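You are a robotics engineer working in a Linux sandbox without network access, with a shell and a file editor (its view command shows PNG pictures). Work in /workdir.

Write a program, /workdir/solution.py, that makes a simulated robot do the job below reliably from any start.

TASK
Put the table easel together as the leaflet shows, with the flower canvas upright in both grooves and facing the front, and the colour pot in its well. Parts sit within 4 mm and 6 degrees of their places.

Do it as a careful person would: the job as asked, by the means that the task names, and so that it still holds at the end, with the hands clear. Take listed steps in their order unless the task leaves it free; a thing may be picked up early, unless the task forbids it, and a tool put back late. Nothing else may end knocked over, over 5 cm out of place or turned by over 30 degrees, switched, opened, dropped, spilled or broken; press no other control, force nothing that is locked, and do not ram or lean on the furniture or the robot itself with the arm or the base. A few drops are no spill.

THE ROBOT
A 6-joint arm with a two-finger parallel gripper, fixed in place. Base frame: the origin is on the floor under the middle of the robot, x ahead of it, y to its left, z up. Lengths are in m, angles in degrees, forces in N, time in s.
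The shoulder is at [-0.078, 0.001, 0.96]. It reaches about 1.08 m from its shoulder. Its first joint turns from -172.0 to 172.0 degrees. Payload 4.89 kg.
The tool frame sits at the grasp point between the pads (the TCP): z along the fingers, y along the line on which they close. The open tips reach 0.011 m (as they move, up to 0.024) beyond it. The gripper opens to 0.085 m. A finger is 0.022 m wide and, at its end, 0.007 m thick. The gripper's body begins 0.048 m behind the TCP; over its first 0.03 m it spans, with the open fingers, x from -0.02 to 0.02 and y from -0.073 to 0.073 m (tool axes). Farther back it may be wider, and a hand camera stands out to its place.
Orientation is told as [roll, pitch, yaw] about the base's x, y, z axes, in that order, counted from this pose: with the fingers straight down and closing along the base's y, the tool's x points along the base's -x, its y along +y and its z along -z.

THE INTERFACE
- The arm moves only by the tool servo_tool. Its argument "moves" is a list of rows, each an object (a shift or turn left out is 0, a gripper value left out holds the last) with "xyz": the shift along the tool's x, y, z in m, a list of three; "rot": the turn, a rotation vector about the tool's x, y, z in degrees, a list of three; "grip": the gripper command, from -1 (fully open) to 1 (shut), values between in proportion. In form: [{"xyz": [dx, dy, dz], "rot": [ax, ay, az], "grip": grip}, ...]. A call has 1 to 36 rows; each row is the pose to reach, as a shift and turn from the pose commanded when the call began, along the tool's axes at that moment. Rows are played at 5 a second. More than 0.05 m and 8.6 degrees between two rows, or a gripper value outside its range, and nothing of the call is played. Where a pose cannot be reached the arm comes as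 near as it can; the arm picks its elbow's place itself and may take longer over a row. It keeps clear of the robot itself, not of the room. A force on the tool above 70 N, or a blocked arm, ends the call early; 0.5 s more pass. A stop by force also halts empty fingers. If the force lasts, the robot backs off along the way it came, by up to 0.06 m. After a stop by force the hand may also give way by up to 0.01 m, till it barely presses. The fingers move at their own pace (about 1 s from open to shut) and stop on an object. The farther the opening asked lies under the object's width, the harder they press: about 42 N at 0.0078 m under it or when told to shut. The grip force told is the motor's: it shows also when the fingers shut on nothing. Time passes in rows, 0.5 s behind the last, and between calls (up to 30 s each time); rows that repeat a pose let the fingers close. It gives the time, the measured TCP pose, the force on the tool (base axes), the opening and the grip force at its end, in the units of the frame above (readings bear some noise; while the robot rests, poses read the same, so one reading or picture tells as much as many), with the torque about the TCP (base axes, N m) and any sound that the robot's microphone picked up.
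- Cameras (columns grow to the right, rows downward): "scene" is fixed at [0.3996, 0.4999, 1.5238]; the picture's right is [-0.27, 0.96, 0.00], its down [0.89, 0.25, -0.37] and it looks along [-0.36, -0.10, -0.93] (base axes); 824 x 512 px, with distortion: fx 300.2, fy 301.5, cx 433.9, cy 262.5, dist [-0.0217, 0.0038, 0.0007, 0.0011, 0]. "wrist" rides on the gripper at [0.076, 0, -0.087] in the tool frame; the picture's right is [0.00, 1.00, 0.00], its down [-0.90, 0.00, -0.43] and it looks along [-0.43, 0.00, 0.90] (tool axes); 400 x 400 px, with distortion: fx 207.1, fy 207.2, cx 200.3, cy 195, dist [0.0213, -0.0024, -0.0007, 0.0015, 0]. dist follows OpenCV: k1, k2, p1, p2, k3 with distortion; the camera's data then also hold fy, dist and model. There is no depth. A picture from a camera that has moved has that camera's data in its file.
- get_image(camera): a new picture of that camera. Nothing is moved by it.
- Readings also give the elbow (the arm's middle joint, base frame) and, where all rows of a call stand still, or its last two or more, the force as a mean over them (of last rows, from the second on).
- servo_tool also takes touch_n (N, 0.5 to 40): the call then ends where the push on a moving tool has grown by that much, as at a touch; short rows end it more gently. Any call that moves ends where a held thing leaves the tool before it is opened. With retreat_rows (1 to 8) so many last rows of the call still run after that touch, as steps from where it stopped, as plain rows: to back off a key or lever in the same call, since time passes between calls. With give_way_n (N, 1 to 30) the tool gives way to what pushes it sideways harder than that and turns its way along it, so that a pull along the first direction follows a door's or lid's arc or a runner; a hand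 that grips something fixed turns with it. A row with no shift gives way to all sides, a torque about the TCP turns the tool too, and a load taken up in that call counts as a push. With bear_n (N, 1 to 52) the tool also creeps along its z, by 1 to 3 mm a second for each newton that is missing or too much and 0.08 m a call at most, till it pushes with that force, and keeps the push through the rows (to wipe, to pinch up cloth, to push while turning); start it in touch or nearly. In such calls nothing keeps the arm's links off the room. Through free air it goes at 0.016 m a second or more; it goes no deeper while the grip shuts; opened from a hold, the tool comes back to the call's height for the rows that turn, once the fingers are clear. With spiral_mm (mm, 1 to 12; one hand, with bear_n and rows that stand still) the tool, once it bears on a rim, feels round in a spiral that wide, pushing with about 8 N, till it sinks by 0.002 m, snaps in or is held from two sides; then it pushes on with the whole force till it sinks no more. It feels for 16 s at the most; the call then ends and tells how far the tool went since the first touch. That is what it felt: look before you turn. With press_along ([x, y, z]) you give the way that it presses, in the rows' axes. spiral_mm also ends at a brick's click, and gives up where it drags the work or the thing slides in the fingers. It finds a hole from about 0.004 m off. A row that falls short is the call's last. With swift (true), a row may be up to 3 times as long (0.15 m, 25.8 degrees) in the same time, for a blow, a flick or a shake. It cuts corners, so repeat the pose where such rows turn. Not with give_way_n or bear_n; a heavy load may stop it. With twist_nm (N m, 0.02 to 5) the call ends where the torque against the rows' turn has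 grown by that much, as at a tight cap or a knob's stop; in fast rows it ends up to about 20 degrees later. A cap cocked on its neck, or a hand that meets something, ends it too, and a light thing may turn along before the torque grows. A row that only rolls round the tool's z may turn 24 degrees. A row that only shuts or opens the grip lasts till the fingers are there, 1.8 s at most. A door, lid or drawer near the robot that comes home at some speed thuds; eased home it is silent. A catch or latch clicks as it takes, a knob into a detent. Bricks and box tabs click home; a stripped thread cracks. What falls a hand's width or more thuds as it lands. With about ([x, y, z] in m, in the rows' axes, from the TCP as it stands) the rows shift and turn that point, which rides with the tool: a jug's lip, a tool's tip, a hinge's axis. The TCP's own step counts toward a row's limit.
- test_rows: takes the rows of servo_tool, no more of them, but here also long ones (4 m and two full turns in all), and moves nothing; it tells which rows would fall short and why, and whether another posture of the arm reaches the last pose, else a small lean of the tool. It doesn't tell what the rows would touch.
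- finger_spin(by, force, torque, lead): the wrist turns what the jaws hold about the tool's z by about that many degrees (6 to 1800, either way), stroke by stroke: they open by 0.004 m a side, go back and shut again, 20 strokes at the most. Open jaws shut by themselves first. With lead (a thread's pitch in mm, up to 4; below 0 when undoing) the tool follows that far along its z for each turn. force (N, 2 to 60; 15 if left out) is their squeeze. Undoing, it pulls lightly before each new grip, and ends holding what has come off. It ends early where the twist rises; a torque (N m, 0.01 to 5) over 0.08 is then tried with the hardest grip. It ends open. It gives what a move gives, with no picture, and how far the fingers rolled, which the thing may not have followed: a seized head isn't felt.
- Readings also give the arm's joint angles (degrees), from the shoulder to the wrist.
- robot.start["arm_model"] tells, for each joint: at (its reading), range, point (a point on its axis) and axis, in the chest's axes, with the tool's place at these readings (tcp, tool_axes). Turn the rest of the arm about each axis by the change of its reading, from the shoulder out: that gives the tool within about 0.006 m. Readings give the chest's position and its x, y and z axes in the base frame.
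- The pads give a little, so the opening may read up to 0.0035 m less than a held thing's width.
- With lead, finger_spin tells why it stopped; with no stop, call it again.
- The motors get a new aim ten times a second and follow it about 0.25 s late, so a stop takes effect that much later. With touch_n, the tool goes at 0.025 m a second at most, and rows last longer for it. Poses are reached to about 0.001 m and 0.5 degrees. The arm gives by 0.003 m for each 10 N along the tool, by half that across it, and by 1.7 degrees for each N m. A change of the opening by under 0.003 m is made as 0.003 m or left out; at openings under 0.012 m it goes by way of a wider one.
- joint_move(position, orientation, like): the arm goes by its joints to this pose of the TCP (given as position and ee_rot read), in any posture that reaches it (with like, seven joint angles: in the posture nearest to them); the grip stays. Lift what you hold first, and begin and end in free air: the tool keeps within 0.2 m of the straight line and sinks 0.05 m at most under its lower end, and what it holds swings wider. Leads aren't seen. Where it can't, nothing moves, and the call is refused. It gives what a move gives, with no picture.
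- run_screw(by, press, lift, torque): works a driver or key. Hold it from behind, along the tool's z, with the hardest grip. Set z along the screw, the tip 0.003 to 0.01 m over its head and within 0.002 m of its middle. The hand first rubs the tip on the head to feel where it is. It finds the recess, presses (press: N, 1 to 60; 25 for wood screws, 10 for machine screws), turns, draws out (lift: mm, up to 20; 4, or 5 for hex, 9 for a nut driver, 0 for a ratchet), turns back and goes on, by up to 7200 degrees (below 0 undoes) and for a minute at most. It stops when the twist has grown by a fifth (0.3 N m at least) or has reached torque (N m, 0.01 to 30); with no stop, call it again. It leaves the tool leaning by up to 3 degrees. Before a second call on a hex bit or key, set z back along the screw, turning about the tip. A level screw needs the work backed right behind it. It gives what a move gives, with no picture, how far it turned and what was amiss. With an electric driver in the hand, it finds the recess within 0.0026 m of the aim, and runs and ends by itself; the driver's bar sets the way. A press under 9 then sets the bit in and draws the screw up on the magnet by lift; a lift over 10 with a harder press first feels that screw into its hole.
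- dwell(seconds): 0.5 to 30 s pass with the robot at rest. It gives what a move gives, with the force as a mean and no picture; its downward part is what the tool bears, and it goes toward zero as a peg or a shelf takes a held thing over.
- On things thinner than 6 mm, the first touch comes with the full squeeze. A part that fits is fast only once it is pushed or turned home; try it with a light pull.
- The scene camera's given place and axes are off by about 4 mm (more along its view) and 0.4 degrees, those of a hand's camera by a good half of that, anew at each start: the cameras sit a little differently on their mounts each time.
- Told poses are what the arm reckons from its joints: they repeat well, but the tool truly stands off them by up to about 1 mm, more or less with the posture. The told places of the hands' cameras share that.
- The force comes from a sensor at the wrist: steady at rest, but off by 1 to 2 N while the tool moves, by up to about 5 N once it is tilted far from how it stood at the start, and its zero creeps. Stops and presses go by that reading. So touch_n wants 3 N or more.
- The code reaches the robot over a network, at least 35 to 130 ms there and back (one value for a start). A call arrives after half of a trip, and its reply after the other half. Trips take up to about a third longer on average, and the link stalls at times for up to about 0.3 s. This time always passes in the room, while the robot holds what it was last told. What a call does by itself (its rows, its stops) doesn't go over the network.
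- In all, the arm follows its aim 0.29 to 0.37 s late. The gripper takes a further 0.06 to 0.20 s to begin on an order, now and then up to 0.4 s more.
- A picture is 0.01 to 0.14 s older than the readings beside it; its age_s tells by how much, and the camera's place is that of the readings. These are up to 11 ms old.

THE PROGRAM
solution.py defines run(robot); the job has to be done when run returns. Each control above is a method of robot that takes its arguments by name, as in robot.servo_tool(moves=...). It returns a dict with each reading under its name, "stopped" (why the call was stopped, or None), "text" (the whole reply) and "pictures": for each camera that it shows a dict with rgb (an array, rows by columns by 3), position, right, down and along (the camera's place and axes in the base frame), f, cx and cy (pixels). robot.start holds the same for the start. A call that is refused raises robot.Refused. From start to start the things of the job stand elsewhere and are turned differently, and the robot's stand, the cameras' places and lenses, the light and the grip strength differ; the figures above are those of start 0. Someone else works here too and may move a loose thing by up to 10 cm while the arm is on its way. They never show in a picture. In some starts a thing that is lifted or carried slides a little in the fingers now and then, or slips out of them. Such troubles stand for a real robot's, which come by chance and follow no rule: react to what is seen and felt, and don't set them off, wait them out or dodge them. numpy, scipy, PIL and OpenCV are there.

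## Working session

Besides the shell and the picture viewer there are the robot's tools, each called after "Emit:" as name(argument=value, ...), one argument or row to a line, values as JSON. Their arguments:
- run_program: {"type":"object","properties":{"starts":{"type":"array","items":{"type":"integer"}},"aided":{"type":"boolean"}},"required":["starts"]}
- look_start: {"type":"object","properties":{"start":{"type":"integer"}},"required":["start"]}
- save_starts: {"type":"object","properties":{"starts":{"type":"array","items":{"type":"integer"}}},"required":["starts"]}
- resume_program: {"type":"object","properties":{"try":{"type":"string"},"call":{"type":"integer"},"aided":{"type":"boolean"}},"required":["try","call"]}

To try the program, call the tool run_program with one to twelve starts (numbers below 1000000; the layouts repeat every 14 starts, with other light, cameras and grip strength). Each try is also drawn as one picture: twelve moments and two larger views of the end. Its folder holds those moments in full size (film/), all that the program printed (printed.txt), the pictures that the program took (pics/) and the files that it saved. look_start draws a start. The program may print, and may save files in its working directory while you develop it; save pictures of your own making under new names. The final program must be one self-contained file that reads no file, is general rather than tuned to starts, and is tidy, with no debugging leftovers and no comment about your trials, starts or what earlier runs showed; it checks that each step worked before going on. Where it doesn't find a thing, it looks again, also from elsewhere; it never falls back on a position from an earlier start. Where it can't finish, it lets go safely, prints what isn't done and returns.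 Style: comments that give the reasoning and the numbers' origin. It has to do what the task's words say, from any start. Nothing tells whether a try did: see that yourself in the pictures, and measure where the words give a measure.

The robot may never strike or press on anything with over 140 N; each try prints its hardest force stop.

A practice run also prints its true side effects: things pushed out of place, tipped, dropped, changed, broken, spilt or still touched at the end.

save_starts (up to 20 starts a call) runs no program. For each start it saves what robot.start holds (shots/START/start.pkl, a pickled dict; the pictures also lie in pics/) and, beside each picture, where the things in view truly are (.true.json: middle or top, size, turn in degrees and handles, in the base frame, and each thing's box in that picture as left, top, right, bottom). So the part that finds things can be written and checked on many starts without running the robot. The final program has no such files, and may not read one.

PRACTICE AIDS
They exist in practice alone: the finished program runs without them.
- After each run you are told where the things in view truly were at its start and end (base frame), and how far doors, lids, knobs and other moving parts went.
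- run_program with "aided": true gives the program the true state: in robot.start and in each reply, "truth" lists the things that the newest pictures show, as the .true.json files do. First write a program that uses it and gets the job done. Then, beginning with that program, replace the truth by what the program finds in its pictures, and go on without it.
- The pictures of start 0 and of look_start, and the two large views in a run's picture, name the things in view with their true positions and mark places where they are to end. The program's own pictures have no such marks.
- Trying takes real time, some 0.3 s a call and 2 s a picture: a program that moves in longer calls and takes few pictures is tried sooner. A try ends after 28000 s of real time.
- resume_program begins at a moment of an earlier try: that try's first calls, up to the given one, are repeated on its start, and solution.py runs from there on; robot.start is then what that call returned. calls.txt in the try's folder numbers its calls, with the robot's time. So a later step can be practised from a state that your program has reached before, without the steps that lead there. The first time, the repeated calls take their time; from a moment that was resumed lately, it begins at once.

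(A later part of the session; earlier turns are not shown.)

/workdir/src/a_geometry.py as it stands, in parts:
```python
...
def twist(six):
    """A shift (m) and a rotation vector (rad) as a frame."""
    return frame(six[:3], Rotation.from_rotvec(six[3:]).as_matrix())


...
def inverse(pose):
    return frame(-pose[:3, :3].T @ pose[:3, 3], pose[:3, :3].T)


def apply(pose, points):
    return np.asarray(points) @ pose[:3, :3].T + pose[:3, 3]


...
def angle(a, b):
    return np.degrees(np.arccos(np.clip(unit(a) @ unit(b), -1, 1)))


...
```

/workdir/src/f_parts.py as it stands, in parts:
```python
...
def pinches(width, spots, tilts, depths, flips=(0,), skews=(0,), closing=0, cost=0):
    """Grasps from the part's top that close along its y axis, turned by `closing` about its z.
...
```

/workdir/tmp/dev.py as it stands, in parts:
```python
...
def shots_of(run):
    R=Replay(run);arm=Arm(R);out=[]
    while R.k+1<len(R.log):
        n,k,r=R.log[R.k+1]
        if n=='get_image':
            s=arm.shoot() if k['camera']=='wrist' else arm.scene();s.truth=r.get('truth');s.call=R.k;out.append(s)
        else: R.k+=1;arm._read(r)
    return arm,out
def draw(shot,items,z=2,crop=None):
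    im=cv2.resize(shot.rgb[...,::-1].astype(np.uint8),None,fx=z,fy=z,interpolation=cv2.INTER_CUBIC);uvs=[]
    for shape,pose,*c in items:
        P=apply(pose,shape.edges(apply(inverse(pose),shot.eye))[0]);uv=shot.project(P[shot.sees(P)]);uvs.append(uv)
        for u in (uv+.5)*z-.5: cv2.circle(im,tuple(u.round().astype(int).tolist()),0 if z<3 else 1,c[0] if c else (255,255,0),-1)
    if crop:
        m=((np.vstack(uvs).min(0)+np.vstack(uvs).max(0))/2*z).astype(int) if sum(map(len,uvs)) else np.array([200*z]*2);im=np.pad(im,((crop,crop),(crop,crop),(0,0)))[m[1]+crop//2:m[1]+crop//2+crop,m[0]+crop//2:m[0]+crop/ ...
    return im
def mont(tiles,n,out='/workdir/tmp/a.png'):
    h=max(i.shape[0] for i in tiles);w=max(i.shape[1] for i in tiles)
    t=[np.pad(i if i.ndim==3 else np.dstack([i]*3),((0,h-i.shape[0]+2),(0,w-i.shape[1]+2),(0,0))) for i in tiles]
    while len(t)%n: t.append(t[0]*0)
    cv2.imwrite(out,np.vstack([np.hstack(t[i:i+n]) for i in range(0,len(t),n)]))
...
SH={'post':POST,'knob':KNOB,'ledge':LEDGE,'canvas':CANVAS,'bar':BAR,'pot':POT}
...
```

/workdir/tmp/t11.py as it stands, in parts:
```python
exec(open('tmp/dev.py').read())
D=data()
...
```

View /workdir/runs/012_start1/film.png

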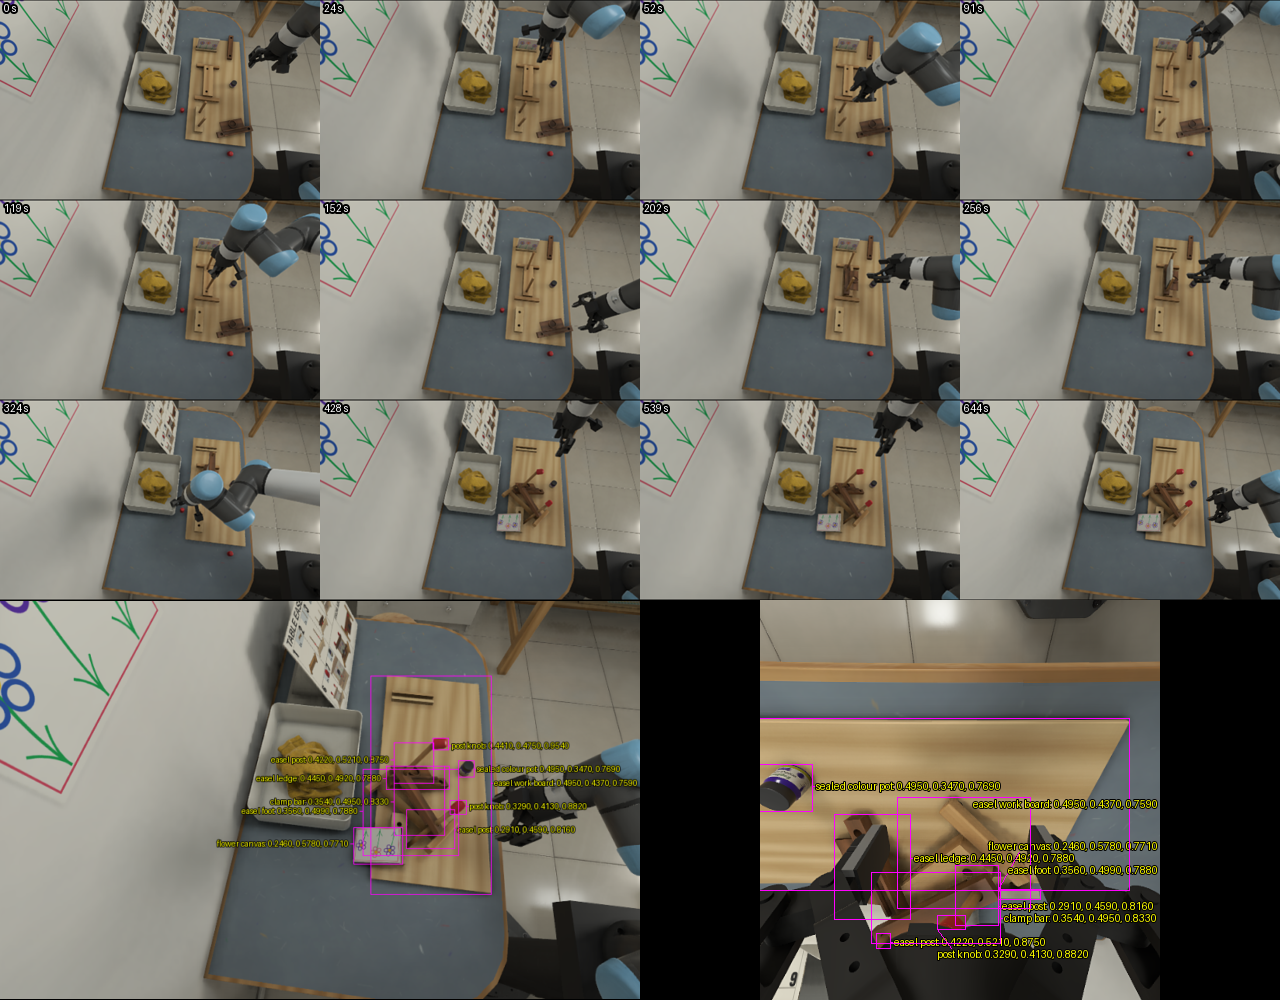

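```bash
cd /workdir && grep -v "^   #" runs/012_start1/trace.txt | cut -c1-190 | head -190
```

```text
board 0.6785895228385925 [96.  93.7 95. ] [77.5 93.9 89.4] at [497.8 490.7 760. ] tilt 0.1 yaw -0.3 ERR [ 2.8  1.7 -7. ] true tilt 0 yaw 0.0
judge post [91.6 94. ] [90.7 96. ] at [308.5 528.7 827.1] tilt 0.1 yaw -0.3 ERR [ 3.5  1.7 -6.9] true tilt 0 yaw 0.0
judge post [89.3 96.1] [84.7 71.3] at [238.1 529.3 827. ] tilt 0.0 yaw -0.3 ERR [ 3.1  2.3 -7. ] true tilt 0 yaw 0.0
judge post [89.3 96.1] [84.7 71.3] at [238.1 529.3 827. ] tilt 0.0 yaw -0.3 ERR [ 3.1  2.3 -7. ] true tilt 0 yaw 0.0
judge ledge [89.6 85.3] [96.3 98.2] at [255.7 351.1 751.4] tilt 0.2 yaw 107.6 ERR [ 1.7  2.1 -7.6] true tilt 0 yaw 108.0
judge ledge [51.6 48.5] [77.7 79.5] at [766.9 377.6 752.1] tilt 0.2 yaw 175.3 ERR [512.9  28.6  -6.9] true tilt 0 yaw 108.0
judge canvas [96.3 96. ] [ 95.3 100. ] at [738.  502.9 786.6] tilt 0.2 yaw -90.3 ERR [ 3.   0.9 -7.4] true tilt 0 yaw -90.0
judge clamp bar [97.8 96.7] [97.7 94.9] at [763.2 353.8 752. ] tilt 0.0 yaw 175.3 ERR [ 2.2  0.8 -7. ] true tilt 0 yaw -5.0
judge clamp bar [50.7] [0.] at [741.7 471.1 752. ] tilt 0.0 yaw 90.4 ERR [-19.3 118.1  -7. ] true tilt 0 yaw -5.0
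judge knob [81.4] [98.8] at [124.4 366.9 747. ] tilt 0.0 yaw -0.3 ERR [ 2.4  1.9 -7. ] true tilt 0 yaw 95.0
judge knob [88.5 88.1 83.7] [95.2 98.3 98.3] at [316.7 617.7 746.9] tilt 0.0 yaw -0.3 ERR [ 3.7  1.7 -7.1] true tilt 0 yaw 66.0
judge knob [45.] [90.7] at [124.5 367.3 745. ] tilt 90.0 yaw -82.8 ERR [ 2.5  2.3 -9. ] true tilt 0 yaw 95.0
judge knob [52.1] [86.2] at [121.9 367.  745. ] tilt 90.0 yaw -86.0 ERR [-0.1  2.  -9. ] true tilt 0 yaw 95.0
judge knob [51.  41.1 41.4] [91.8 90.  85.3] at [316.1 615.6 745. ] tilt 90.0 yaw -0.5 ERR [ 3.1 -0.4 -9. ] true tilt 0 yaw 66.0
judge knob [49.6 47.8 38.6] [92.3 88.9 90. ] at [317.3 618.9 745. ] tilt 90.0 yaw -7.4 ERR [ 4.3  2.9 -9. ] true tilt 0 yaw 66.0
judge knob [81.4] [98.8] at [124.4 366.9 747. ] tilt 0.0 yaw -0.3 ERR [ 2.4  1.9 -7. ] true tilt 0 yaw 95.0
judge knob [45.] [90.7] at [124.5 367.3 745. ] tilt 90.0 yaw -82.8 ERR [ 2.5  2.3 -9. ] true tilt 0 yaw 95.0
judge knob [52.1] [86.2] at [121.9 367.  745. ] tilt 90.0 yaw -86.0 ERR [-0.1  2.  -9. ] true tilt 0 yaw 95.0
judge colour pot [75.6 95.2 73.8] [92.2 84.1 86.1] at [497.1 348.5 761.9] tilt 0.0 yaw -0.3 ERR [ 2.1  1.5 -7.1] true tilt 0 yaw 0.0
judge colour pot [33.2] [84.6] at [  8.8 258.5 752.7] tilt 0.0 yaw -0.3 ERR [-486.2  -88.5  -16.3] true tilt 0 yaw 0.0
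judge colour pot [63.9 58.3 56.7] [83.7 67.  88.8] at [492.  348.3 757.7] tilt 90.0 yaw -100.5 ERR [ -3.    1.3 -11.3] true tilt 0 yaw 0.0
judge colour pot [53.3 50.5 68. ] [87.1 69.9 82.2] at [500.8 348.4 757.9] tilt 90.0 yaw -63.6 ERR [  5.8   1.4 -11.1] true tilt 0 yaw 0.0
judge colour pot [20.8] [73.6] at [  8.4 263.1 748.4] tilt 90.0 yaw 4.3 ERR [-486.6  -83.9  -20.6] true tilt 0 yaw 0.0
judge colour pot [32.2] [67.2] at [ -0.2 267.6 748.5] tilt 90.0 yaw 130.3 ERR [-495.2  -79.4  -20.5] true tilt 0 yaw 0.0
calibrated [ 2.3  1.2 -6.5 -0.8  1.8 -3.3] at [495.  489.2 766.4] tilt 0.1 yaw -0.0 ERR [-0.   0.2 -0.6] true tilt 0 yaw 0.0
judge ledge [93.4 85.3] [96.1 98.3] at [253.4 349.2 758. ] tilt 0.2 yaw 107.8 ERR [-0.6  0.2 -1. ] true tilt 0 yaw 108.0
judge canvas [96.3 97.6] [ 95. 100.] at [735.2 502.3 793. ] tilt 0.2 yaw -90.1 ERR [ 0.2  0.3 -1. ] true tilt 0 yaw -90.0
judge clamp bar [97.8 97. ] [97.3 95.2] at [760.8 353.  758.4] tilt 0.1 yaw 175.5 ERR [-0.2  0.  -0.6] true tilt 0 yaw -5.0
judge knob [88.9 86.2] [95.4 98.6] at [313.3 615.6 753.3] tilt 0.0 yaw -0.3 ERR [ 0.3 -0.4 -0.7] true tilt 0 yaw 66.0
judge knob [81.4] [98.8] at [122.  365.1 753.3] tilt 0.0 yaw -0.3 ERR [ 0.   0.1 -0.7] true tilt 0 yaw 95.0
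judge colour pot [74.9 95.2 81.6] [92.5 84.1 85.8] at [494.7 347.1 768.1] tilt 0.0 yaw -0.3 ERR [-0.3  0.1 -0.9] true tilt 0 yaw 0.0
===== post 1
judge post [95.7 94.2] [97.7 99.7] at [304.9 526.9 833.2] tilt 0.1 yaw -0.3 ERR [-0.1 -0.1 -0.8] true tilt 0 yaw 0.0
judge knob [90.6 90.5] [96.6 99.1] at [312.9 615.8 753.1] tilt 0.0 yaw -0.3 ERR [-0.1 -0.2 -0.9] true tilt 0 yaw 66.0
judge knob [77.2] [100.] at [121.4 365.  753.3] tilt 0.0 yaw -0.3 ERR [-0.6 -0.  -0.7] true tilt 0 yaw 95.0
judge colour pot [74.1] [83.5] at [494.9 346.7 768. ] tilt 0.0 yaw -0.3 ERR [-0.1 -0.3 -1. ] true tilt 0 yaw 0.0
direct 0.02539268957844463 0.07573801364547354 0.09749600243962805
judge post [92.3] [96.6] at [305.  526.6 833.2] tilt 0.2 yaw -0.3 ERR [ 0.  -0.4 -0.8] true tilt 0 yaw 0.0
judge post [95.7 93.8 92.4] [97.6 99.7 96.3] at [305.  526.8 833.1] tilt 0.1 yaw -0.3 ERR [-0.  -0.2 -0.9] true tilt 0 yaw 0.0
judge post [93.8] [93.3] at [304.5 526.2 876.8] tilt 2.1 yaw 44.6 ERR [-0.5 -0.8 -2.2] true tilt 0 yaw 0.0
hold 0.8748655106827129 [-1.5  0.1  2.   0.1  2.  -0. ]
judge post [89.7] [95.5] at [568.9 497.7 879.3] tilt 1.7 yaw 29.8 ERR [ 1.9  0.7 -2.7] true tilt 2 yaw -15.0
hold 0.8569105205398733 [-1.7  0.1  1.9  0.1  0.4 -0. ]
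poke [0. 0. 0.] height -1.5530267104439943 [0.2 1.2 0.9]
foot [79.6 82.9] at [494.7 489.5 766. ] tilt 0.1 yaw -0.0 ERR [-0.3  0.5 -1. ] true tilt 0 yaw 0.0
judge post [96.6 96.4] [81.9 96.2] at [567.5 497.1 839.7] tilt 0.5 yaw 30.0 ERR [-0.5  0.1 -0.3] true tilt 0 yaw -15.0
in place? post [0.7 0.2 0.8] 0.4920286835013035 0
===== post -1
judge post [92.2 92.6] [96.8 94.4] at [234.9 526.7 833. ] tilt 0.1 yaw -0.3 ERR [-0.1 -0.3 -1. ] true tilt 0 yaw 0.0
judge ledge [88.5] [94.7] at [253.8 348.6 757.7] tilt 0.1 yaw 107.6 ERR [-0.2 -0.4 -1.3] true tilt 0 yaw 108.0
judge knob [90.9 90.9] [96.6 98.6] at [313.  615.9 752.8] tilt 0.0 yaw -0.3 ERR [ 0.  -0.1 -1.2] true tilt 0 yaw 66.0
judge knob [93.9] [99.5] at [122.1 365.4 752.8] tilt 0.0 yaw -0.3 ERR [ 0.1  0.4 -1.2] true tilt 0 yaw 95.0
judge colour pot [77.2] [80.8] at [495.9 346.2 767.6] tilt 0.0 yaw -0.3 ERR [ 0.9 -0.8 -1.4] true tilt 0 yaw 0.0
direct 0.021138693543165707 0.08205289533543579 0.0983720174220126
judge post [91.2] [96.4] at [234.9 526.9 832.9] tilt 0.1 yaw -0.3 ERR [-0.1 -0.1 -1.1] true tilt 0 yaw 0.0
judge post [92.2 92.2 91.5] [96.9 94.5 96.3] at [234.8 526.7 833. ] tilt 0.1 yaw -0.3 ERR [-0.2 -0.3 -1. ] true tilt 0 yaw 0.0
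judge post [91.1] [89.1] at [234.6 525.5 876.8] tilt 1.9 yaw 59.9 ERR [-0.4 -0.5 -2.2] true tilt 0 yaw 0.0
hold 0.8122196824994518 [-1.6  0.1  1.3  0.1  1.9 -0. ]
judge post [89.9] [96.2] at [425.2 498.5 879.3] tilt 1.5 yaw 44.9 ERR [ 1.2  1.5 -2.7] true tilt 2 yaw -15.0
hold 0.8649635806856771 [-2.3  0.2  1.7  0.1  0.3 -0. ]
poke [0. 0. 0.] height -2.0934829967956814 [-0.1  0.7 -0.2]
foot [75.9 79.1] at [494.9 489.6 765.9] tilt 0.1 yaw -0.1 ERR [-0.1  0.6 -1.1] true tilt 0 yaw 0.0
judge post [95.7 96.5] [84.  96.9] at [567.2 496.8 839.7] tilt 0.2 yaw 29.9 ERR [ 0.2 -0.2 -0.3] true tilt 0 yaw -15.0
in place? post [ 0.2 -0.1  0.9] 0.04999386759208562 0
judge post [95.8 94.3] [90.8 70.4] at [423.1 497.8 839.4] tilt 0.5 yaw 44.9 ERR [ 0.1 -0.2 -0.6] true tilt 0 yaw -15.0
in place? post [0.1 0.7 0.4] 0.5856847194494181 0
===== ledge 0
judge ledge [84.6 73.5] [95.8 97.4] at [253.6 349.2 758.4] tilt 0.0 yaw 107.7 ERR [-0.4  0.2 -0.6] true tilt 0 yaw 108.0
judge knob [92.7 90.3] [97.6 96.2] at [313.1 616.1 752.7] tilt 0.0 yaw -0.3 ERR [ 0.1  0.1 -1.3] true tilt 0 yaw 66.0
judge knob [90.4 90.8] [99.6 99.5] at [121.6 365.5 752.7] tilt 0.0 yaw -0.3 ERR [-0.4  0.5 -1.3] true tilt 0 yaw 95.0
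judge colour pot [80.8] [73.6] at [496.  346.3 767.5] tilt 0.0 yaw -0.3 ERR [ 1.  -0.7 -1.5] true tilt 0 yaw 0.0
direct 1.5534373420340861 0.033753270163764934 0.10122170234274647
judge ledge [89.4] [94.8] at [253.7 349.  758.5] tilt 0.3 yaw 107.7 ERR [-0.3 -0.  -0.5] true tilt 0 yaw 108.0
judge ledge [86.5 74.2 89.2] [95.7 97.4 94.8] at [253.6 349.1 758.5] tilt 0.2 yaw 107.7 ERR [-0.4  0.1 -0.5] true tilt 0 yaw 108.0
judge ledge [92.3] [94.6] at [253.9 349.4 783.4] tilt 0.2 yaw 107.7 ERR [-0.1  0.4 -0.6] true tilt 0 yaw 108.0
hold 0.8732041886616597 [-0.1  0.1  0.  -0.2  0.  -0.2]
judge ledge [90.6] [94.3] at [495.9 473.7 948.3] tilt 2.8 yaw -0.7 ERR [-0.1 -0.3  0.3] true tilt 3 yaw -1.0
hold 0.8547797823676822 [ 0.2  0.2 -0.5 -0.1 -0.6 -0.2]
poke [0. 0. 0.] height 1.223196815306693 [-0.9  0.3  0.2]
foot [76.2 84.2] at [494.7 489.3 765.8] tilt 0.1 yaw -0.0 ERR [-0.3  0.3 -1.2] true tilt 0 yaw 0.0
judge post [95.1 92.4] [80.2 96.2] at [567.  496.5 839.9] tilt 0.2 yaw 30.0 ERR [ 0.  -0.5 -0.1] true tilt 0 yaw -15.0
in place? post [ 0.3 -0.1  1.2] 0.0601746576317643 0
judge post [92.4 93.3] [89.6 62.4] at [422.7 497.2 839.4] tilt 0.2 yaw 45.0 ERR [-0.3  0.2 -0.6] true tilt 0 yaw -15.0
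in place? post [-0.   0.4  0.5] 0.3030682483374492 0
judge ledge [85.4 82. ] [99.9 99.8] at [494.9 473.4 794.4] tilt 0.3 yaw -0.2 ERR [-0.1  0.4 -0.6] true tilt 0 yaw 0.0
in place? ledge [0.1 0.7 0.7] 0.4090808772774747 0.19493404557860572
===== canvas 0
judge canvas [82.1 96.1] [92.6 99.9] at [735.2 502.3 792.6] tilt 0.2 yaw -90.2 ERR [ 0.2  0.3 -1.4] true tilt 0 yaw -90.0
judge clamp bar [96.6] [97.3] at [761.  351.9 757.6] tilt 0.1 yaw 175.4 ERR [ 0.  -1.1 -1.4] true tilt 0 yaw -5.0
painted 0.2485426603073662 None
direct 0.7100558947963994 0.16215529618007404 0.09836205813820657
judge canvas [96.3] [100.] at [734.8 501.4 792.8] tilt 0.0 yaw -90.1 ERR [-0.2 -0.6 -1.2] true tilt 0 yaw -90.0
judge canvas [87.3 96.  96.1] [ 92.5  99.9 100. ] at [735.  501.6 793.1] tilt 0.2 yaw -90.2 ERR [ 0.  -0.4 -0.9] true tilt 0 yaw -90.0
judge canvas [90.] [81.5] at [734.9 500.7 817.5] tilt 0.6 yaw -90.0 ERR [-0.1 -1.3 -1.5] true tilt 0 yaw -90.0
hold 0.7333614180232823 [-0.9  0.2  0.5  0.   0.4  0. ]
judge canvas [75.2] [73.5] at [494.3 497.7 859.8] tilt 0.1 yaw -0.3 ERR [ 0.3 -0.3 -0.2] true tilt 0 yaw 0.0
hold 0.5525958743726115 [-0.4  0.2 -0.6  0.   0.1  0. ]
poke [0. 0. 0.] height 0.8956133183349868 [0.7 0.9 0.8]
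foot [74.6 79.2] at [494.7 489.3 765.7] tilt 0.1 yaw 0.0 ERR [-0.3  0.3 -1.3] true tilt 0 yaw 0.0
judge post [93.3 91.7] [74.3 95.7] at [567.1 496.5 840. ] tilt 0.2 yaw 30.0 ERR [ 0.1 -0.5 -0. ] true tilt 0 yaw -15.0
in place? post [ 0.3 -0.1  1.3] 0.07923516848550664 0
judge post [95.  93.5] [88.7 50.6] at [422.9 497.1 839.2] tilt 0.2 yaw 45.0 ERR [-0.1  0.1 -0.8] true tilt 0 yaw -15.0
in place? post [0.1 0.4 0.4] 0.3092593494647136 0
judge ledge [92.1 86. ] [97.8 99.7] at [494.9 473.6 794.4] tilt 0.9 yaw -0.5 ERR [-0.1  0.6 -0.6] true tilt 0 yaw 0.0
in place? ledge [0.1 0.8 0.7] 1.004345875282513 0.46991224895958794
judge canvas [93.3 95. ] [90.5 90.7] at [494.5 497.8 843.6] tilt 0.2 yaw -0.4 ERR [ 0.5 -0.2 -0.4] true tilt 0 yaw 0.0
in place? canvas [-0.3  1.1  0.8] 0.26457125700803674 0.45251989198754927
===== clamp bar 0
judge clamp bar [91.9 97.9] [96.2 96.6] at [760.9 352.8 758.5] tilt 0.1 yaw 175.5 ERR [-0.1 -0.2 -0.5] true tilt 0 yaw -5.0
direct 0.4106332983103873 0.12301838106305213 0.09729817669933492
judge clamp bar [96.9] [95.8] at [761.1 352.8 758.1] tilt 0.2 yaw 175.5 ERR [ 0.1 -0.2 -0.9] true tilt 0 yaw -5.0
judge clamp bar [91.8 97.3 97. ] [96.3 96.6 95.8] at [760.9 352.8 758.5] tilt 0.1 yaw 175.5 ERR [-0.1 -0.2 -0.5] true tilt 0 yaw -5.0
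judge clamp bar [94.9] [94.6] at [760.7 352.7 782.7] tilt 0.4 yaw -4.6 ERR [-0.3 -0.3 -1.3] true tilt 0 yaw -4.0
hold 0.8976482771597067 [-0.2  0.2  1.   0.   0.5  0.3]
judge clamp bar [90.8] [98.1] at [495.6 497.3 942.4] tilt 2.4 yaw -0.3 ERR [-0.4  0.3 -0.6] true tilt 2 yaw 0.0
hold 0.8913517128618491 [-0.3  0.2  0.7  0.   0.4  0.2]
poke [0. 0. 0.] height 0.513698453783018 [0.  0.8 1. ]
foot [77.3 80.2] at [494.7 489.4 765.7] tilt 0.1 yaw 0.0 ERR [-0.3  0.4 -1.3] true tilt 0 yaw 0.0
judge post [92.7 94.1] [71.6 93.8] at [567.1 496.7 840. ] tilt 0.2 yaw 30.0 ERR [ 0.1 -0.3  0. ] true tilt 0 yaw -15.0
in place? post [ 0.3 -0.1  1.4] 0.09507328634880421 0
judge post [89.8 91.5] [86.8 52.1] at [422.9 497.8 839.5] tilt 0.7 yaw 45.0 ERR [-0.1 -0.2 -0.5] true tilt 0 yaw -15.0
in place? post [0.1 1.  0.7] 0.7402493987552701 0
judge ledge [91.5 86.2] [98.8 99.3] at [494.9 473.7 794.4] tilt 1.3 yaw -0.5 ERR [-0.1  0.7 -0.6] true tilt 0 yaw 0.0
in place? ledge [0.2 0.9 0.7] 1.3926591346592454 0.46745230701202445
judge canvas [92.8 91.5] [88.7 90.1] at [494.5 497.8 844.5] tilt 0.1 yaw -0.5 ERR [ 0.5 -0.2  0.5] true tilt 0 yaw 0.0
in place? canvas [-0.3  1.1  1.8] 0.14330287844878342 0.478419047965815
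judge clamp bar [93.3 95.3] [ 99.9 100. ] at [495.2 498.7 892.6] tilt 0.4 yaw -0.6 ERR [ 0.2  0.7 -0.4] true tilt 0 yaw -1.0
in place? clamp bar [0.4 2.  0.9] 0.3275466583898013 0.6399572293970124
===== knob 1
judge knob [92.6 73.3] [98.3 98.9] at [313.3 615.8 752.5] tilt 0.1 yaw -0.3 ERR [ 0.3 -0.2 -1.5] true tilt 0 yaw 66.0
direct 2.5089725671379837 15.060502725747568 14.922997401857566
judge knob [80.] [98.4] at [312.9 616.2 752.5] tilt 0.0 yaw -0.3 ERR [-0.1  0.2 -1.5] true tilt 0 yaw 66.0
judge knob [92.6 72.2 72.5] [98.3 98.9 98.4] at [313.1 615.9 752.5] tilt 0.1 yaw -0.3 ERR [ 0.1 -0.1 -1.5] true tilt 0 yaw 66.0
judge knob [92.2] [88.9] at [314.2 618.9 775. ] tilt 2.4 yaw 74.8 ERR [ 1.2  2.9 -4. ] true tilt 0 yaw 66.0
hold 0.8204710033954518 [-1.3  0.2  3.  -0.  -2.2 -0. ]
judge knob [92.1] [94.7] at [568.1 496.1 947.9] tilt 0.2 yaw -15.0 ERR [ 4.1 -0.9 -5.1] true tilt 2 yaw -24.0
hold 0.8716719544789224 [-1.7  0.1  3.7  0.  -2.2 -0. ]
poke [0. 0. 0.] height 0.7344699475165806 [0.  1.  0.5]
foot [74.6 81.2] at [494.9 489.4 765.7] tilt 0.1 yaw -0.0 ERR [-0.1  0.4 -1.3] true tilt 0 yaw 0.0
judge post [91.5 94.1] [76.5 97.7] at [568.9 496.5 839.9] tilt 1.4 yaw 30.0 ERR [-0.1  0.5 -0.1] true tilt 2 yaw -14.0
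in place? post [ 1.9 -0.3  1.3] 1.309569738669882 0
judge post [88.5 89.2] [84.9 43.6] at [424.8 497.9 839.5] tilt 1.5 yaw 45.0 ERR [-0.2 -0.1 -0.5] true tilt 2 yaw -15.0
in place? post [1.8 1.  0.7] 1.4633600229593586 0
judge ledge [91.4 86.9] [98.8 99.3] at [494.9 473.9 794.2] tilt 1.3 yaw -0.4 ERR [-0.1  0.9 -0.8] true tilt 0 yaw 0.0
in place? ledge [-0.   1.   0.6] 1.374465519178586 0.41841871961591437
judge canvas [94.5 89.6] [88.1 89.8] at [494.7 497.9 844.9] tilt 0.1 yaw -0.6 ERR [-0.3 -0.1  0.9] true tilt 0 yaw 0.0
in place? canvas [-0.3  1.1  2.2] 0.13141823004129455 0.5847952631521594
judge clamp bar [94.6 94.2] [100. 100.] at [498.8 498.6 892.4] tilt 0.6 yaw -0.9 ERR [-0.2  0.6 -0.6] true tilt 0 yaw -1.0
in place? clamp bar [3.8 1.8 0.7] 0.4871177598704061 0.8822941484418578
judge knob [43.9 39.1] [87.2 91.6] at [563.3 497.2 930.5] tilt 0.1 yaw -15.1 ERR [ 1.3 -0.8 -2.5] true tilt 37 yaw -33.0
in place? knob [-3.8  0.5  6.9] 0.12353080203813965 0
!! amiss: ['clamp bar', 'knob']
===== knob -1
judge knob [93.  91.5] [98.9 99.5] at [121.8 364.9 752.3] tilt 0.1 yaw -0.3 ERR [-0.2 -0.1 -1.7] true tilt 0 yaw 95.0
direct 0.838131977678769 0.06223573927473935 0.09587807899277785
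judge knob [82.7] [99.2] at [121.4 364.9 752.5] tilt 0.0 yaw -0.3 ERR [-0.6 -0.1 -1.5] true tilt 0 yaw 95.0
judge knob [93.  94.3 86.7] [98.9 99.5 99.3] at [121.7 365.  752.2] tilt 0.1 yaw -0.3 ERR [-0.3 -0.  -1.8] true tilt 0 yaw 95.0
judge knob [94.2] [94.3] at [122.3 366.5 776.1] tilt 1.7 yaw 59.9 ERR [ 0.3  1.5 -3.9] true tilt 0 yaw 95.0
hold 0.8882762680669728 [-1.5  0.2  1.9  0.  -1.7 -0. ]
judge knob [92.3] [91.9] at [426.9 498.5 947.8] tilt 0.3 yaw 29.8 ERR [ 0.9  0.5 -4.2] true tilt 2 yaw 65.0
hold 0.8477682469368848 [-1.7  0.2  2.1  0.1 -1.6 -0. ]
poke [0. 0. 0.] height -2.3361769080597616 [ 0.3  0.6 12.9]
!! knob: the knob met nothing at its seat
===== knob -1
judge knob [19.6 19.6] [0. 0.] at [143.6 360.7 752.8] tilt 0.0 yaw 60.1 ERR [-185.4  -52.3 -129.2] true tilt 48 yaw 102.0
judge colour pot [75.7 95.9 81.2] [91.1 99.5 84. ] at [494.7 347.1 767.7] tilt 0.0 yaw -0.3 ERR [-0.3  0.1 -1.3] true tilt 0 yaw 0.0
judge knob [47.8 46.9] [ 0.  65.6] at [406.3 608.4 752.7] tilt 0.0 yaw 0.0 ERR [ -34.7  133.4 -201.3] true tilt 55 yaw 13.0
judge colour pot [85.4 80.3] [98.  95.3] at [494.4 346.8 767.4] tilt 0.0 yaw -0.3 ERR [-0.6 -0.2 -1.6] true tilt 0 yaw 0.0
judge colour pot [78.4] [88.4] at [493.5 346.8 767.3] tilt 0.0 yaw -0.3 ERR [-1.5 -0.2 -1.7] true tilt 0 yaw 0.0
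judge knob [37.9] [91.3] at [313.4 312.7 761.6] tilt 0.0 yaw -0.1 ERR [ -15.6 -100.3 -120.4] true tilt 48 yaw 102.0
judge knob [53.4] [97.9] at [318.1 285.7 756.3] tilt 0.8 yaw -0.1 ERR [ -10.9 -127.3 -125.7] true tilt 48 yaw 102.0
judge knob [59.7] [98.8] at [323.4 284.4 755.8] tilt 89.5 yaw 20.5 ERR [  -5.6 -128.6 -126.2] true tilt 48 yaw 102.0
judge knob [63.1] [99.5] at [323.5 284.7 755.6] tilt 90.2 yaw 10.9 ERR [  -5.5 -128.3 -126.4] true tilt 48 yaw 102.0
judge knob [27. 21.] [0. 0.] at [324.5 296.3 755.6] tilt 89.9 yaw 161.9 ERR [  -4.5 -116.7 -126.4] true tilt 48 yaw 102.0
judge knob [19.9 22.4] [0. 0.] at [329.2 295.3 755.8] tilt 90.0 yaw 111.1 ERR [   0.2 -117.7 -126.2] true tilt 48 yaw 102.0
!! knob: the knob is not to be found
===== knob -1
judge colour pot [75.9 95.6 80.1] [ 91.  100.   79.9] at [494.7 347.1 767.8] tilt 0.0 yaw -0.3 ERR [-0.3  0.1 -1.2] true tilt 0 yaw 0.0
judge knob [50.4 43.5] [ 0.  69.3] at [406.5 608.6 752.6] tilt 0.0 yaw 0.0 ERR [ -34.5  133.6 -201.4] true tilt 55 yaw 13.0
judge colour pot [83.6 81.4] [97.  94.9] at [494.3 346.9 767.4] tilt 0.0 yaw -0.3 ERR [-0.7 -0.1 -1.6] true tilt 0 yaw 0.0
judge colour pot [80.3] [95.5] at [493.6 346.5 767.3] tilt 0.0 yaw -0.3 ERR [-1.4 -0.5 -1.7] true tilt 0 yaw 0.0
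judge knob [50.5] [94.7] at [313.2 310.2 761.6] tilt 0.0 yaw -0.0 ERR [ -15.8 -102.8 -120.4] true tilt 48 yaw 102.0
judge knob [40.6] [97.5] at [318.5 285.1 756.5] tilt 0.8 yaw -0.0 ERR [ -10.5 -127.9 -125.5] true tilt 48 yaw 102.0
judge knob [58.6] [99.1] at [322.9 284.6 755.7] tilt 89.5 yaw 21.1 ERR [  -6.1 -128.4 -126.3] true tilt 48 yaw 102.0
judge knob [56.3] [99.7] at [323.  285.  755.5] tilt 90.3 yaw 19.6 ERR [  -6.  -128.  -126.5] true tilt 48 yaw 102.0
judge knob [26.9 25.2] [0. 0.] at [326.4 294.8 756.1] tilt 89.2 yaw 15.1 ERR [  -2.6 -118.2 -125.9] true tilt 48 yaw 102.0
judge knob [25.8 23.4] [0. 0.] at [324.5 293.3 756.1] tilt 89.9 yaw -148.1 ERR [  -4.5 -119.7 -125.9] true tilt 48 yaw 102.0
!! knob: the knob is not to be found
===== knob -1
judge colour pot [77.5 95.6 81.4] [ 91.  100.   81.2] at [494.9 347.1 767.5] tilt 0.0 yaw -0.3 ERR [-0.1  0.1 -1.5] true tilt 0 yaw 0.0
```

```bash
cd /workdir && awk '/===== knob 1/,/===== knob -1/' runs/012_start1/trace.txt | grep -v "^judge\|in place" | cut -c1-260 | head -40;  awk '/===== knob -1/,/not to be found/' runs/012_start1/trace.txt | grep -v "^judge\|in place" | cut -c1-260 | sed -n 8,34p
cat > tmp/t12.py <<'E'
exec(open('tmp/dev.py').read())
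run=sys.argv[1]
arm,S=shots_of(run)
tiles=[]
for k,s in enumerate(S):
    if s.tool is not None and s.gap<0.045 and (s.gap<0.0335 and abs(s.gap-0.038)>0.003 or abs(s.gap-0.04)<0.0012):
        im=cv2.resize(s.rgb[...,::-1].astype(np.uint8)[100:400,50:350],None,fx=1.15,fy=1.15);cv2.putText(im,str(k+1),(5,20),0,.6,(0,255,255),2);tiles.append(im)
mont(tiles[:16],4)
E
python3 tmp/t12.py 012_start1
```

```text
===== knob 1
   #146 servo t=317.9 n=1 grip p=[0.5487, 0.4227, 0.985] r=[-0.2, -44.8, 124.9] F=[0.4, 0.7, 0.3] gap=0.0851  
   #147 servo t=323.6 n=23  p=[0.3076, 0.6118, 0.9064] r=[-0.1, -14.9, 27.6] F=[-0.1, 1.4, 0.4] gap=0.0851  
   #148 picture 47
   #149 servo t=327.5 n=14  p=[0.3155, 0.5944, 0.8571] r=[0.0, -30.0, 92.7] F=[0.3, 1.9, 0.2] gap=0.0851  
   #150 picture 48
direct 2.5089725671379837 15.060502725747568 14.922997401857566
   #151 servo t=331.6 n=1 grip p=[0.316, 0.5944, 0.857] r=[0.0, -30.0, 92.7] F=[-0.6, 2.3, 0.1] gap=0.0504  
   #152 servo t=333.5 n=6  p=[0.3077, 0.5968, 0.8222] r=[-0.1, -15.1, 74.7] F=[0.0, 2.1, 0.2] gap=0.0504  
   #153 picture 49
   #154 servo t=334.7 n=2  p=[0.3077, 0.5969, 0.8223] r=[-0.1, -15.1, 74.8] F=[0.0, 2.0, 0.1] gap=0.0504  
   #155 servo t=338.2 n=14 {'touch_n': 6} p=[0.3122, 0.611, 0.7688] r=[-0.1, -15.1, 74.8] F=[0.0, 1.1, 0.9] gap=0.0504  
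   #156 servo t=339.6 n=1 grip p=[0.3122, 0.611, 0.769] r=[-0.1, -15.1, 74.8] F=[-0.2, 0.9, 1.1] gap=0.0236  
   #157 servo t=341.7 n=7 {'touch_n': 25} p=[0.3122, 0.6109, 0.7938] r=[-0.1, -15.2, 74.8] F=[-0.5, 1.3, -0.3] gap=0.0236  
   #158 picture 50
hold 0.8204710033954518 [-1.3  0.2  3.  -0.  -2.2 -0. ]
   #159 servo t=347.0 n=22  p=[0.56, 0.4978, 0.9784] r=[0.2, -12.8, -15.1] F=[0.1, 1.4, 0.0] gap=0.0236  
   #160 servo t=348.1 n=2  p=[0.5603, 0.498, 0.9677] r=[0.2, -12.8, -15.0] F=[-0.5, 1.3, -0.1] gap=0.0236  
   #161 picture 51
hold 0.8716719544789224 [-1.7  0.1  3.7  0.  -2.2 -0. ]
   #162 servo t=355.6 n=33 {'touch_n': 15} p=[0.5604, 0.4983, 0.9455] r=[0.3, -12.9, -15.0] F=[0.0, 1.0, 0.5] gap=0.0236 stopped in row 33: the force on the tool changed by as much as was ask 
poke [0. 0. 0.] height 0.7344699475165806 [0.  1.  0.5]
   #163 servo t=356.9 n=1 grip p=[0.5595, 0.4984, 0.9456] r=[0.3, -12.9, -15.0] F=[0.1, 1.3, -0.3] gap=0.0376  
   #164 servo t=359.7 n=11 {'touch_n': 15} p=[0.5479, 0.5013, 0.9994] r=[0.3, -12.9, -15.1] F=[-0.5, 0.6, -1.1] gap=0.0376  
   #165 servo t=361.4 n=1 grip p=[0.5476, 0.5013, 0.9992] r=[0.2, -12.7, -15.0] F=[0.0, 1.2, -0.4] gap=0.0851  
   #166 servo t=365.3 n=16  p=[0.4431, 0.4213, 0.985] r=[0.2, -44.8, 54.9] F=[0.0, 2.8, -0.4] gap=0.0851  
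   #167 picture 52
   #168 servo t=369.7 n=18  p=[0.549, 0.4225, 0.9847] r=[-0.1, -45.0, 124.8] F=[0.3, 0.3, 0.1] gap=0.0851  
   #169 picture 53
foot [74.6 81.2] at [494.9 489.4 765.7] tilt 0.1 yaw -0.0 ERR [-0.1  0.4 -1.3] true tilt 0 yaw 0.0
!! amiss: ['clamp bar', 'knob']
===== knob -1
   #175 servo t=382.2 n=1 grip p=[0.1198, 0.3707, 0.8598] r=[0.1, -15.0, 120.2] F=[0.6, 0.8, 0.0] gap=0.0504  
   #176 servo t=385.3 n=12  p=[0.1215, 0.365, 0.8219] r=[-0.1, -0.1, 59.8] F=[0.2, 0.5, -0.1] gap=0.0504  
   #177 picture 56
   #178 servo t=386.5 n=2  p=[0.1215, 0.365, 0.8219] r=[-0.1, 0.0, 59.9] F=[0.3, 0.4, -0.4] gap=0.0504  
   #179 servo t=390.0 n=14 {'touch_n': 6} p=[0.1214, 0.3649, 0.7673] r=[-0.1, 0.0, 59.9] F=[-0.1, 1.3, -0.6] gap=0.0504  
   #180 servo t=391.4 n=1 grip p=[0.1214, 0.3648, 0.7668] r=[-0.1, 0.0, 59.9] F=[-0.7, 0.9, -0.9] gap=0.0239  
   #181 servo t=393.5 n=7 {'touch_n': 25} p=[0.1215, 0.3648, 0.7922] r=[-0.1, 0.0, 59.9] F=[0.7, 0.8, -0.6] gap=0.0239  
   #182 picture 57
hold 0.8882762680669728 [-1.5  0.2  1.9  0.  -1.7 -0. ]
   #183 servo t=398.0 n=18  p=[0.4259, 0.4972, 0.9745] r=[0.3, 1.8, 29.8] F=[-0.1, 0.8, -0.2] gap=0.0239  
   #184 servo t=399.1 n=2  p=[0.4257, 0.4975, 0.9642] r=[0.3, 1.7, 29.8] F=[0.3, 0.3, -0.1] gap=0.0239  
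   #185 picture 58
hold 0.8477682469368848 [-1.7  0.2  2.1  0.1 -1.6 -0. ]
   #186 servo t=406.4 n=33 {'touch_n': 15} p=[0.4265, 0.4986, 0.9385] r=[0.3, 1.5, 29.8] F=[0.3, 0.6, 12.9] gap=0.0236  
poke [0. 0. 0.] height -2.3361769080597616 [ 0.3  0.6 12.9]
!! knob: the knob met nothing at its seat
   #187 servo t=408.9 n=9 {'touch_n': 25} p=[0.4253, 0.4978, 0.9677] r=[0.3, 1.7, 29.8] F=[-0.2, 0.3, -0.8] gap=0.0236  
   #188 servo t=413.9 n=22  p=[0.1187, 0.3627, 0.833] r=[-0.2, -1.2, 60.0] F=[2.7, 2.9, -0.7] gap=0.0245 stopped in row 22: the force on the tool passed its limit at 85 N (the 
   #189 servo t=415.1 n=1 grip p=[0.1179, 0.361, 0.8337] r=[-0.6, -1.6, 60.1] F=[0.2, 0.8, 0.2] gap=0.05  
   #190 servo t=417.9 n=11 {'touch_n': 15} p=[0.1166, 0.3603, 0.8888] r=[-0.6, -1.6, 60.1] F=[-0.2, 0.7, -1.1] gap=0.05  heard: thud
===== knob -1
   #191 servo t=419.4 n=1 grip p=[0.1166, 0.3603, 0.8888] r=[-0.6, -1.6, 60.1] F=[-0.1, 0.5, -0.9] gap=0.0851  
   #192 servo t=421.4 n=6  p=[0.1237, 0.366, 0.924] r=[-0.1, -15.5, 40.6] F=[-0.7, 1.3, -0.7] gap=0.0851  
   #193 picture 59
   #194 servo t=423.1 n=15  p=[0.1224, 0.3671, 0.9239] r=[-0.9, -13.2, 57.5] F=[0.1, 1.4, 0.7] gap=0.0851  out of reach, approached as far as the arm can: row 4 (row 4: the arm would meet the robot's body; short by 0.001 m and 6.0 degrees)
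   #195 picture 60
   #196 servo t=425.7 n=8  p=[0.226, 0.4403, 1.0645] r=[0.0, 0.1, 90.2] F=[-0.5, 0.4, -0.3] gap=0.0851  
```

View /workdir/tmp/a.png

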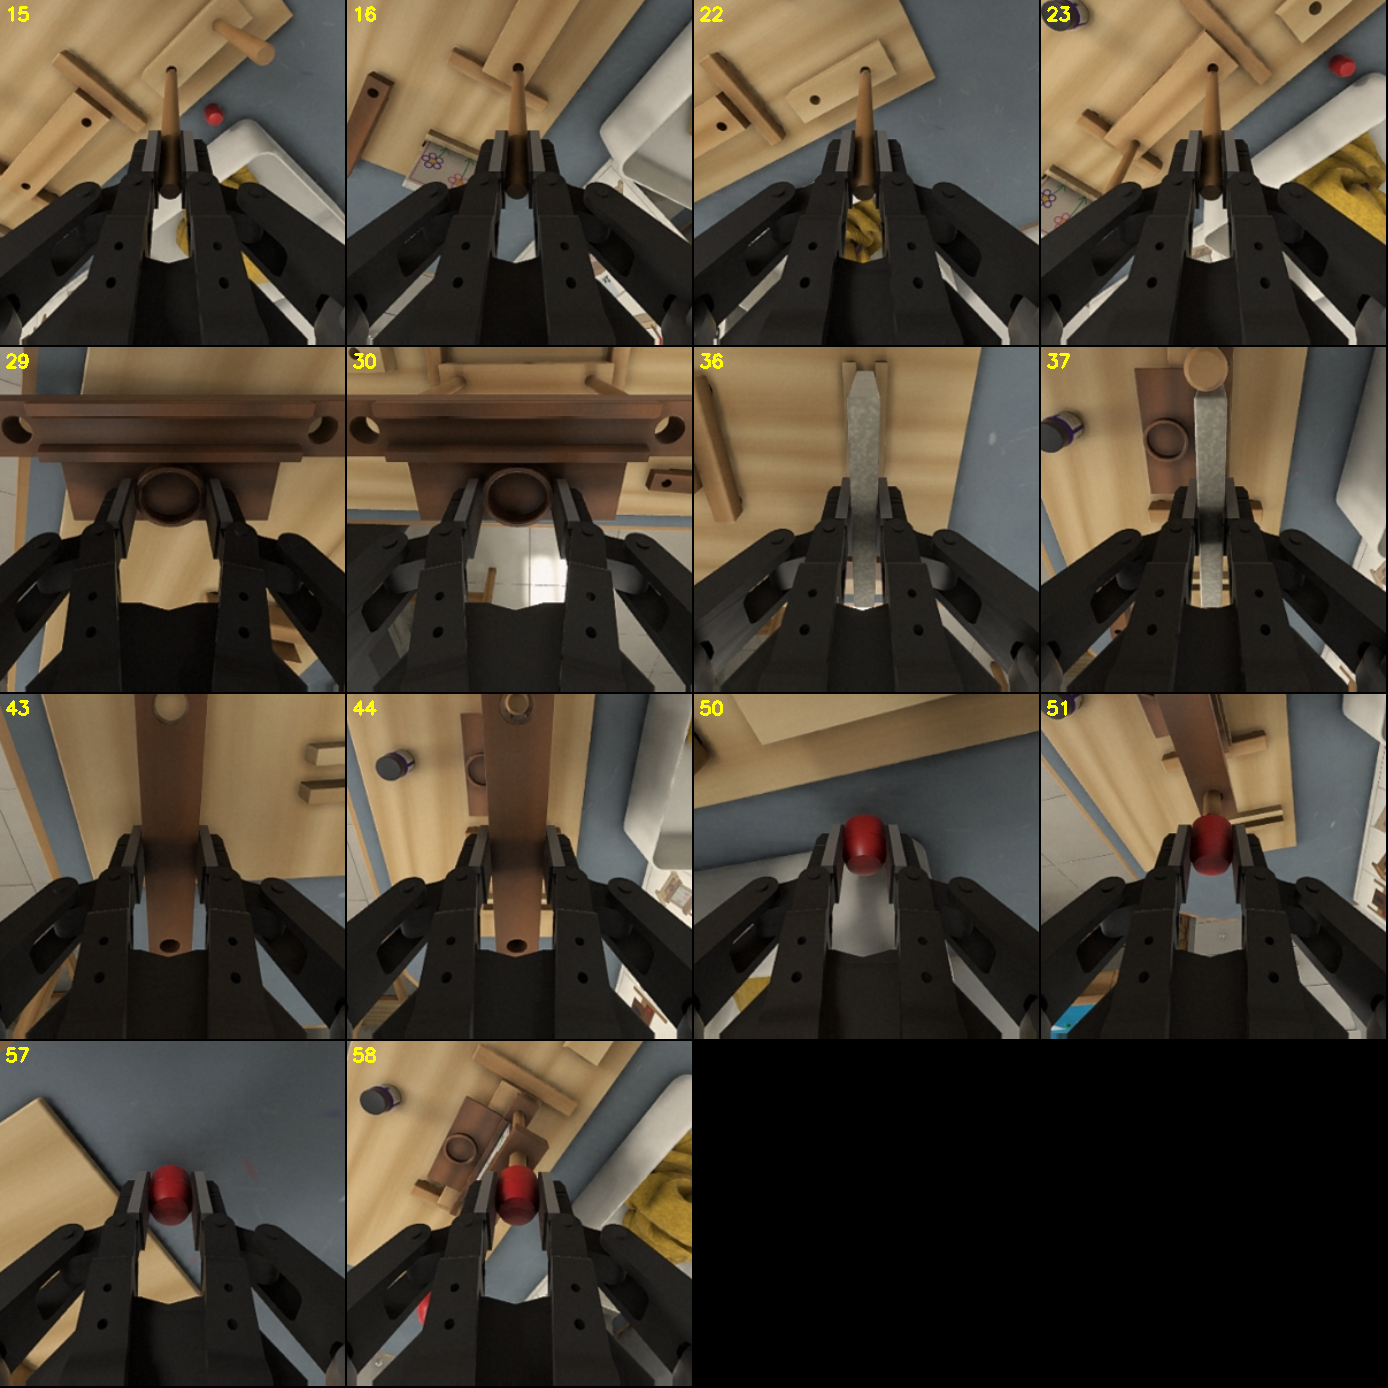

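```bash
cd /workdir && cat > tmp/t13.py <<'E'
exec(open('tmp/dev.py').read())
run='012_start1'
arm,S=shots_of(run)
mount=arm.told_mount@twist(np.array([2.3,1.2,-6.5,-0.8,1.8,-3.3])/1000)
tiles=[]
for k in (15,16,23,50,57,58):
    s=S[k-1];s.camera=s.tool@mount
    nm='post' if k<30 else 'knob'
    t=min((t for t in s.truth if t['name'].endswith(nm)),key=lambda t:np.linalg.norm(t['centre']-s.tool[:3,3]))
    sh=SH[nm]
    g=pinches(12,[(0,0,148)],[0],[16])[0] if nm=='post' else pinches(24,[(0,0,10)],[15 if k<52 else 0],[6])[0]
    P=s.tool@inverse(g.tool)
    if angle(P[:3,2],Z)>10: P=s.tool@inverse(pinches(24,[(0,0,10)],[-15],[6])[0].tool)
    print(k,(apply(P,sh.middle)-t['centre'])*1000,apply(inverse(s.tool),t['centre'])*1000,apply(inverse(s.tool)@P,sh.middle)*1000)
    im=draw(s,[(sh,P)],z=6)
    tiles.append(im[6*150:6*280,6*160:6*240] if nm=='post' else im[6*190:6*280,6*160:6*240])
mont(tiles,3)
E
python3 tmp/t13.py
```

```text
15 [ 0.227 -0.116 -0.3  ] [ 0.08   0.243 71.301] [ 0.   0.  71.6]
16 [ 0.844  0.063 -0.854] [ 0.732  0.369 70.721] [ 0.   0.  71.6]
23 [-0.113  0.072 -1.063] [-0.063 -0.132 70.539] [ 0.   0.  71.6]
50 [ 0.478 -0.504  1.199] [-1.069  0.596 15.627] [-1.035  0.    14.376]
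57 [-0.477 -0.196 -2.04 ] [-0.411 -0.317 12.201] [ 0.    0.   14.24]
58 [-0.711 -0.655 -2.033] [-0.88   0.225 12.18 ] [ 0.    0.   14.24]
```

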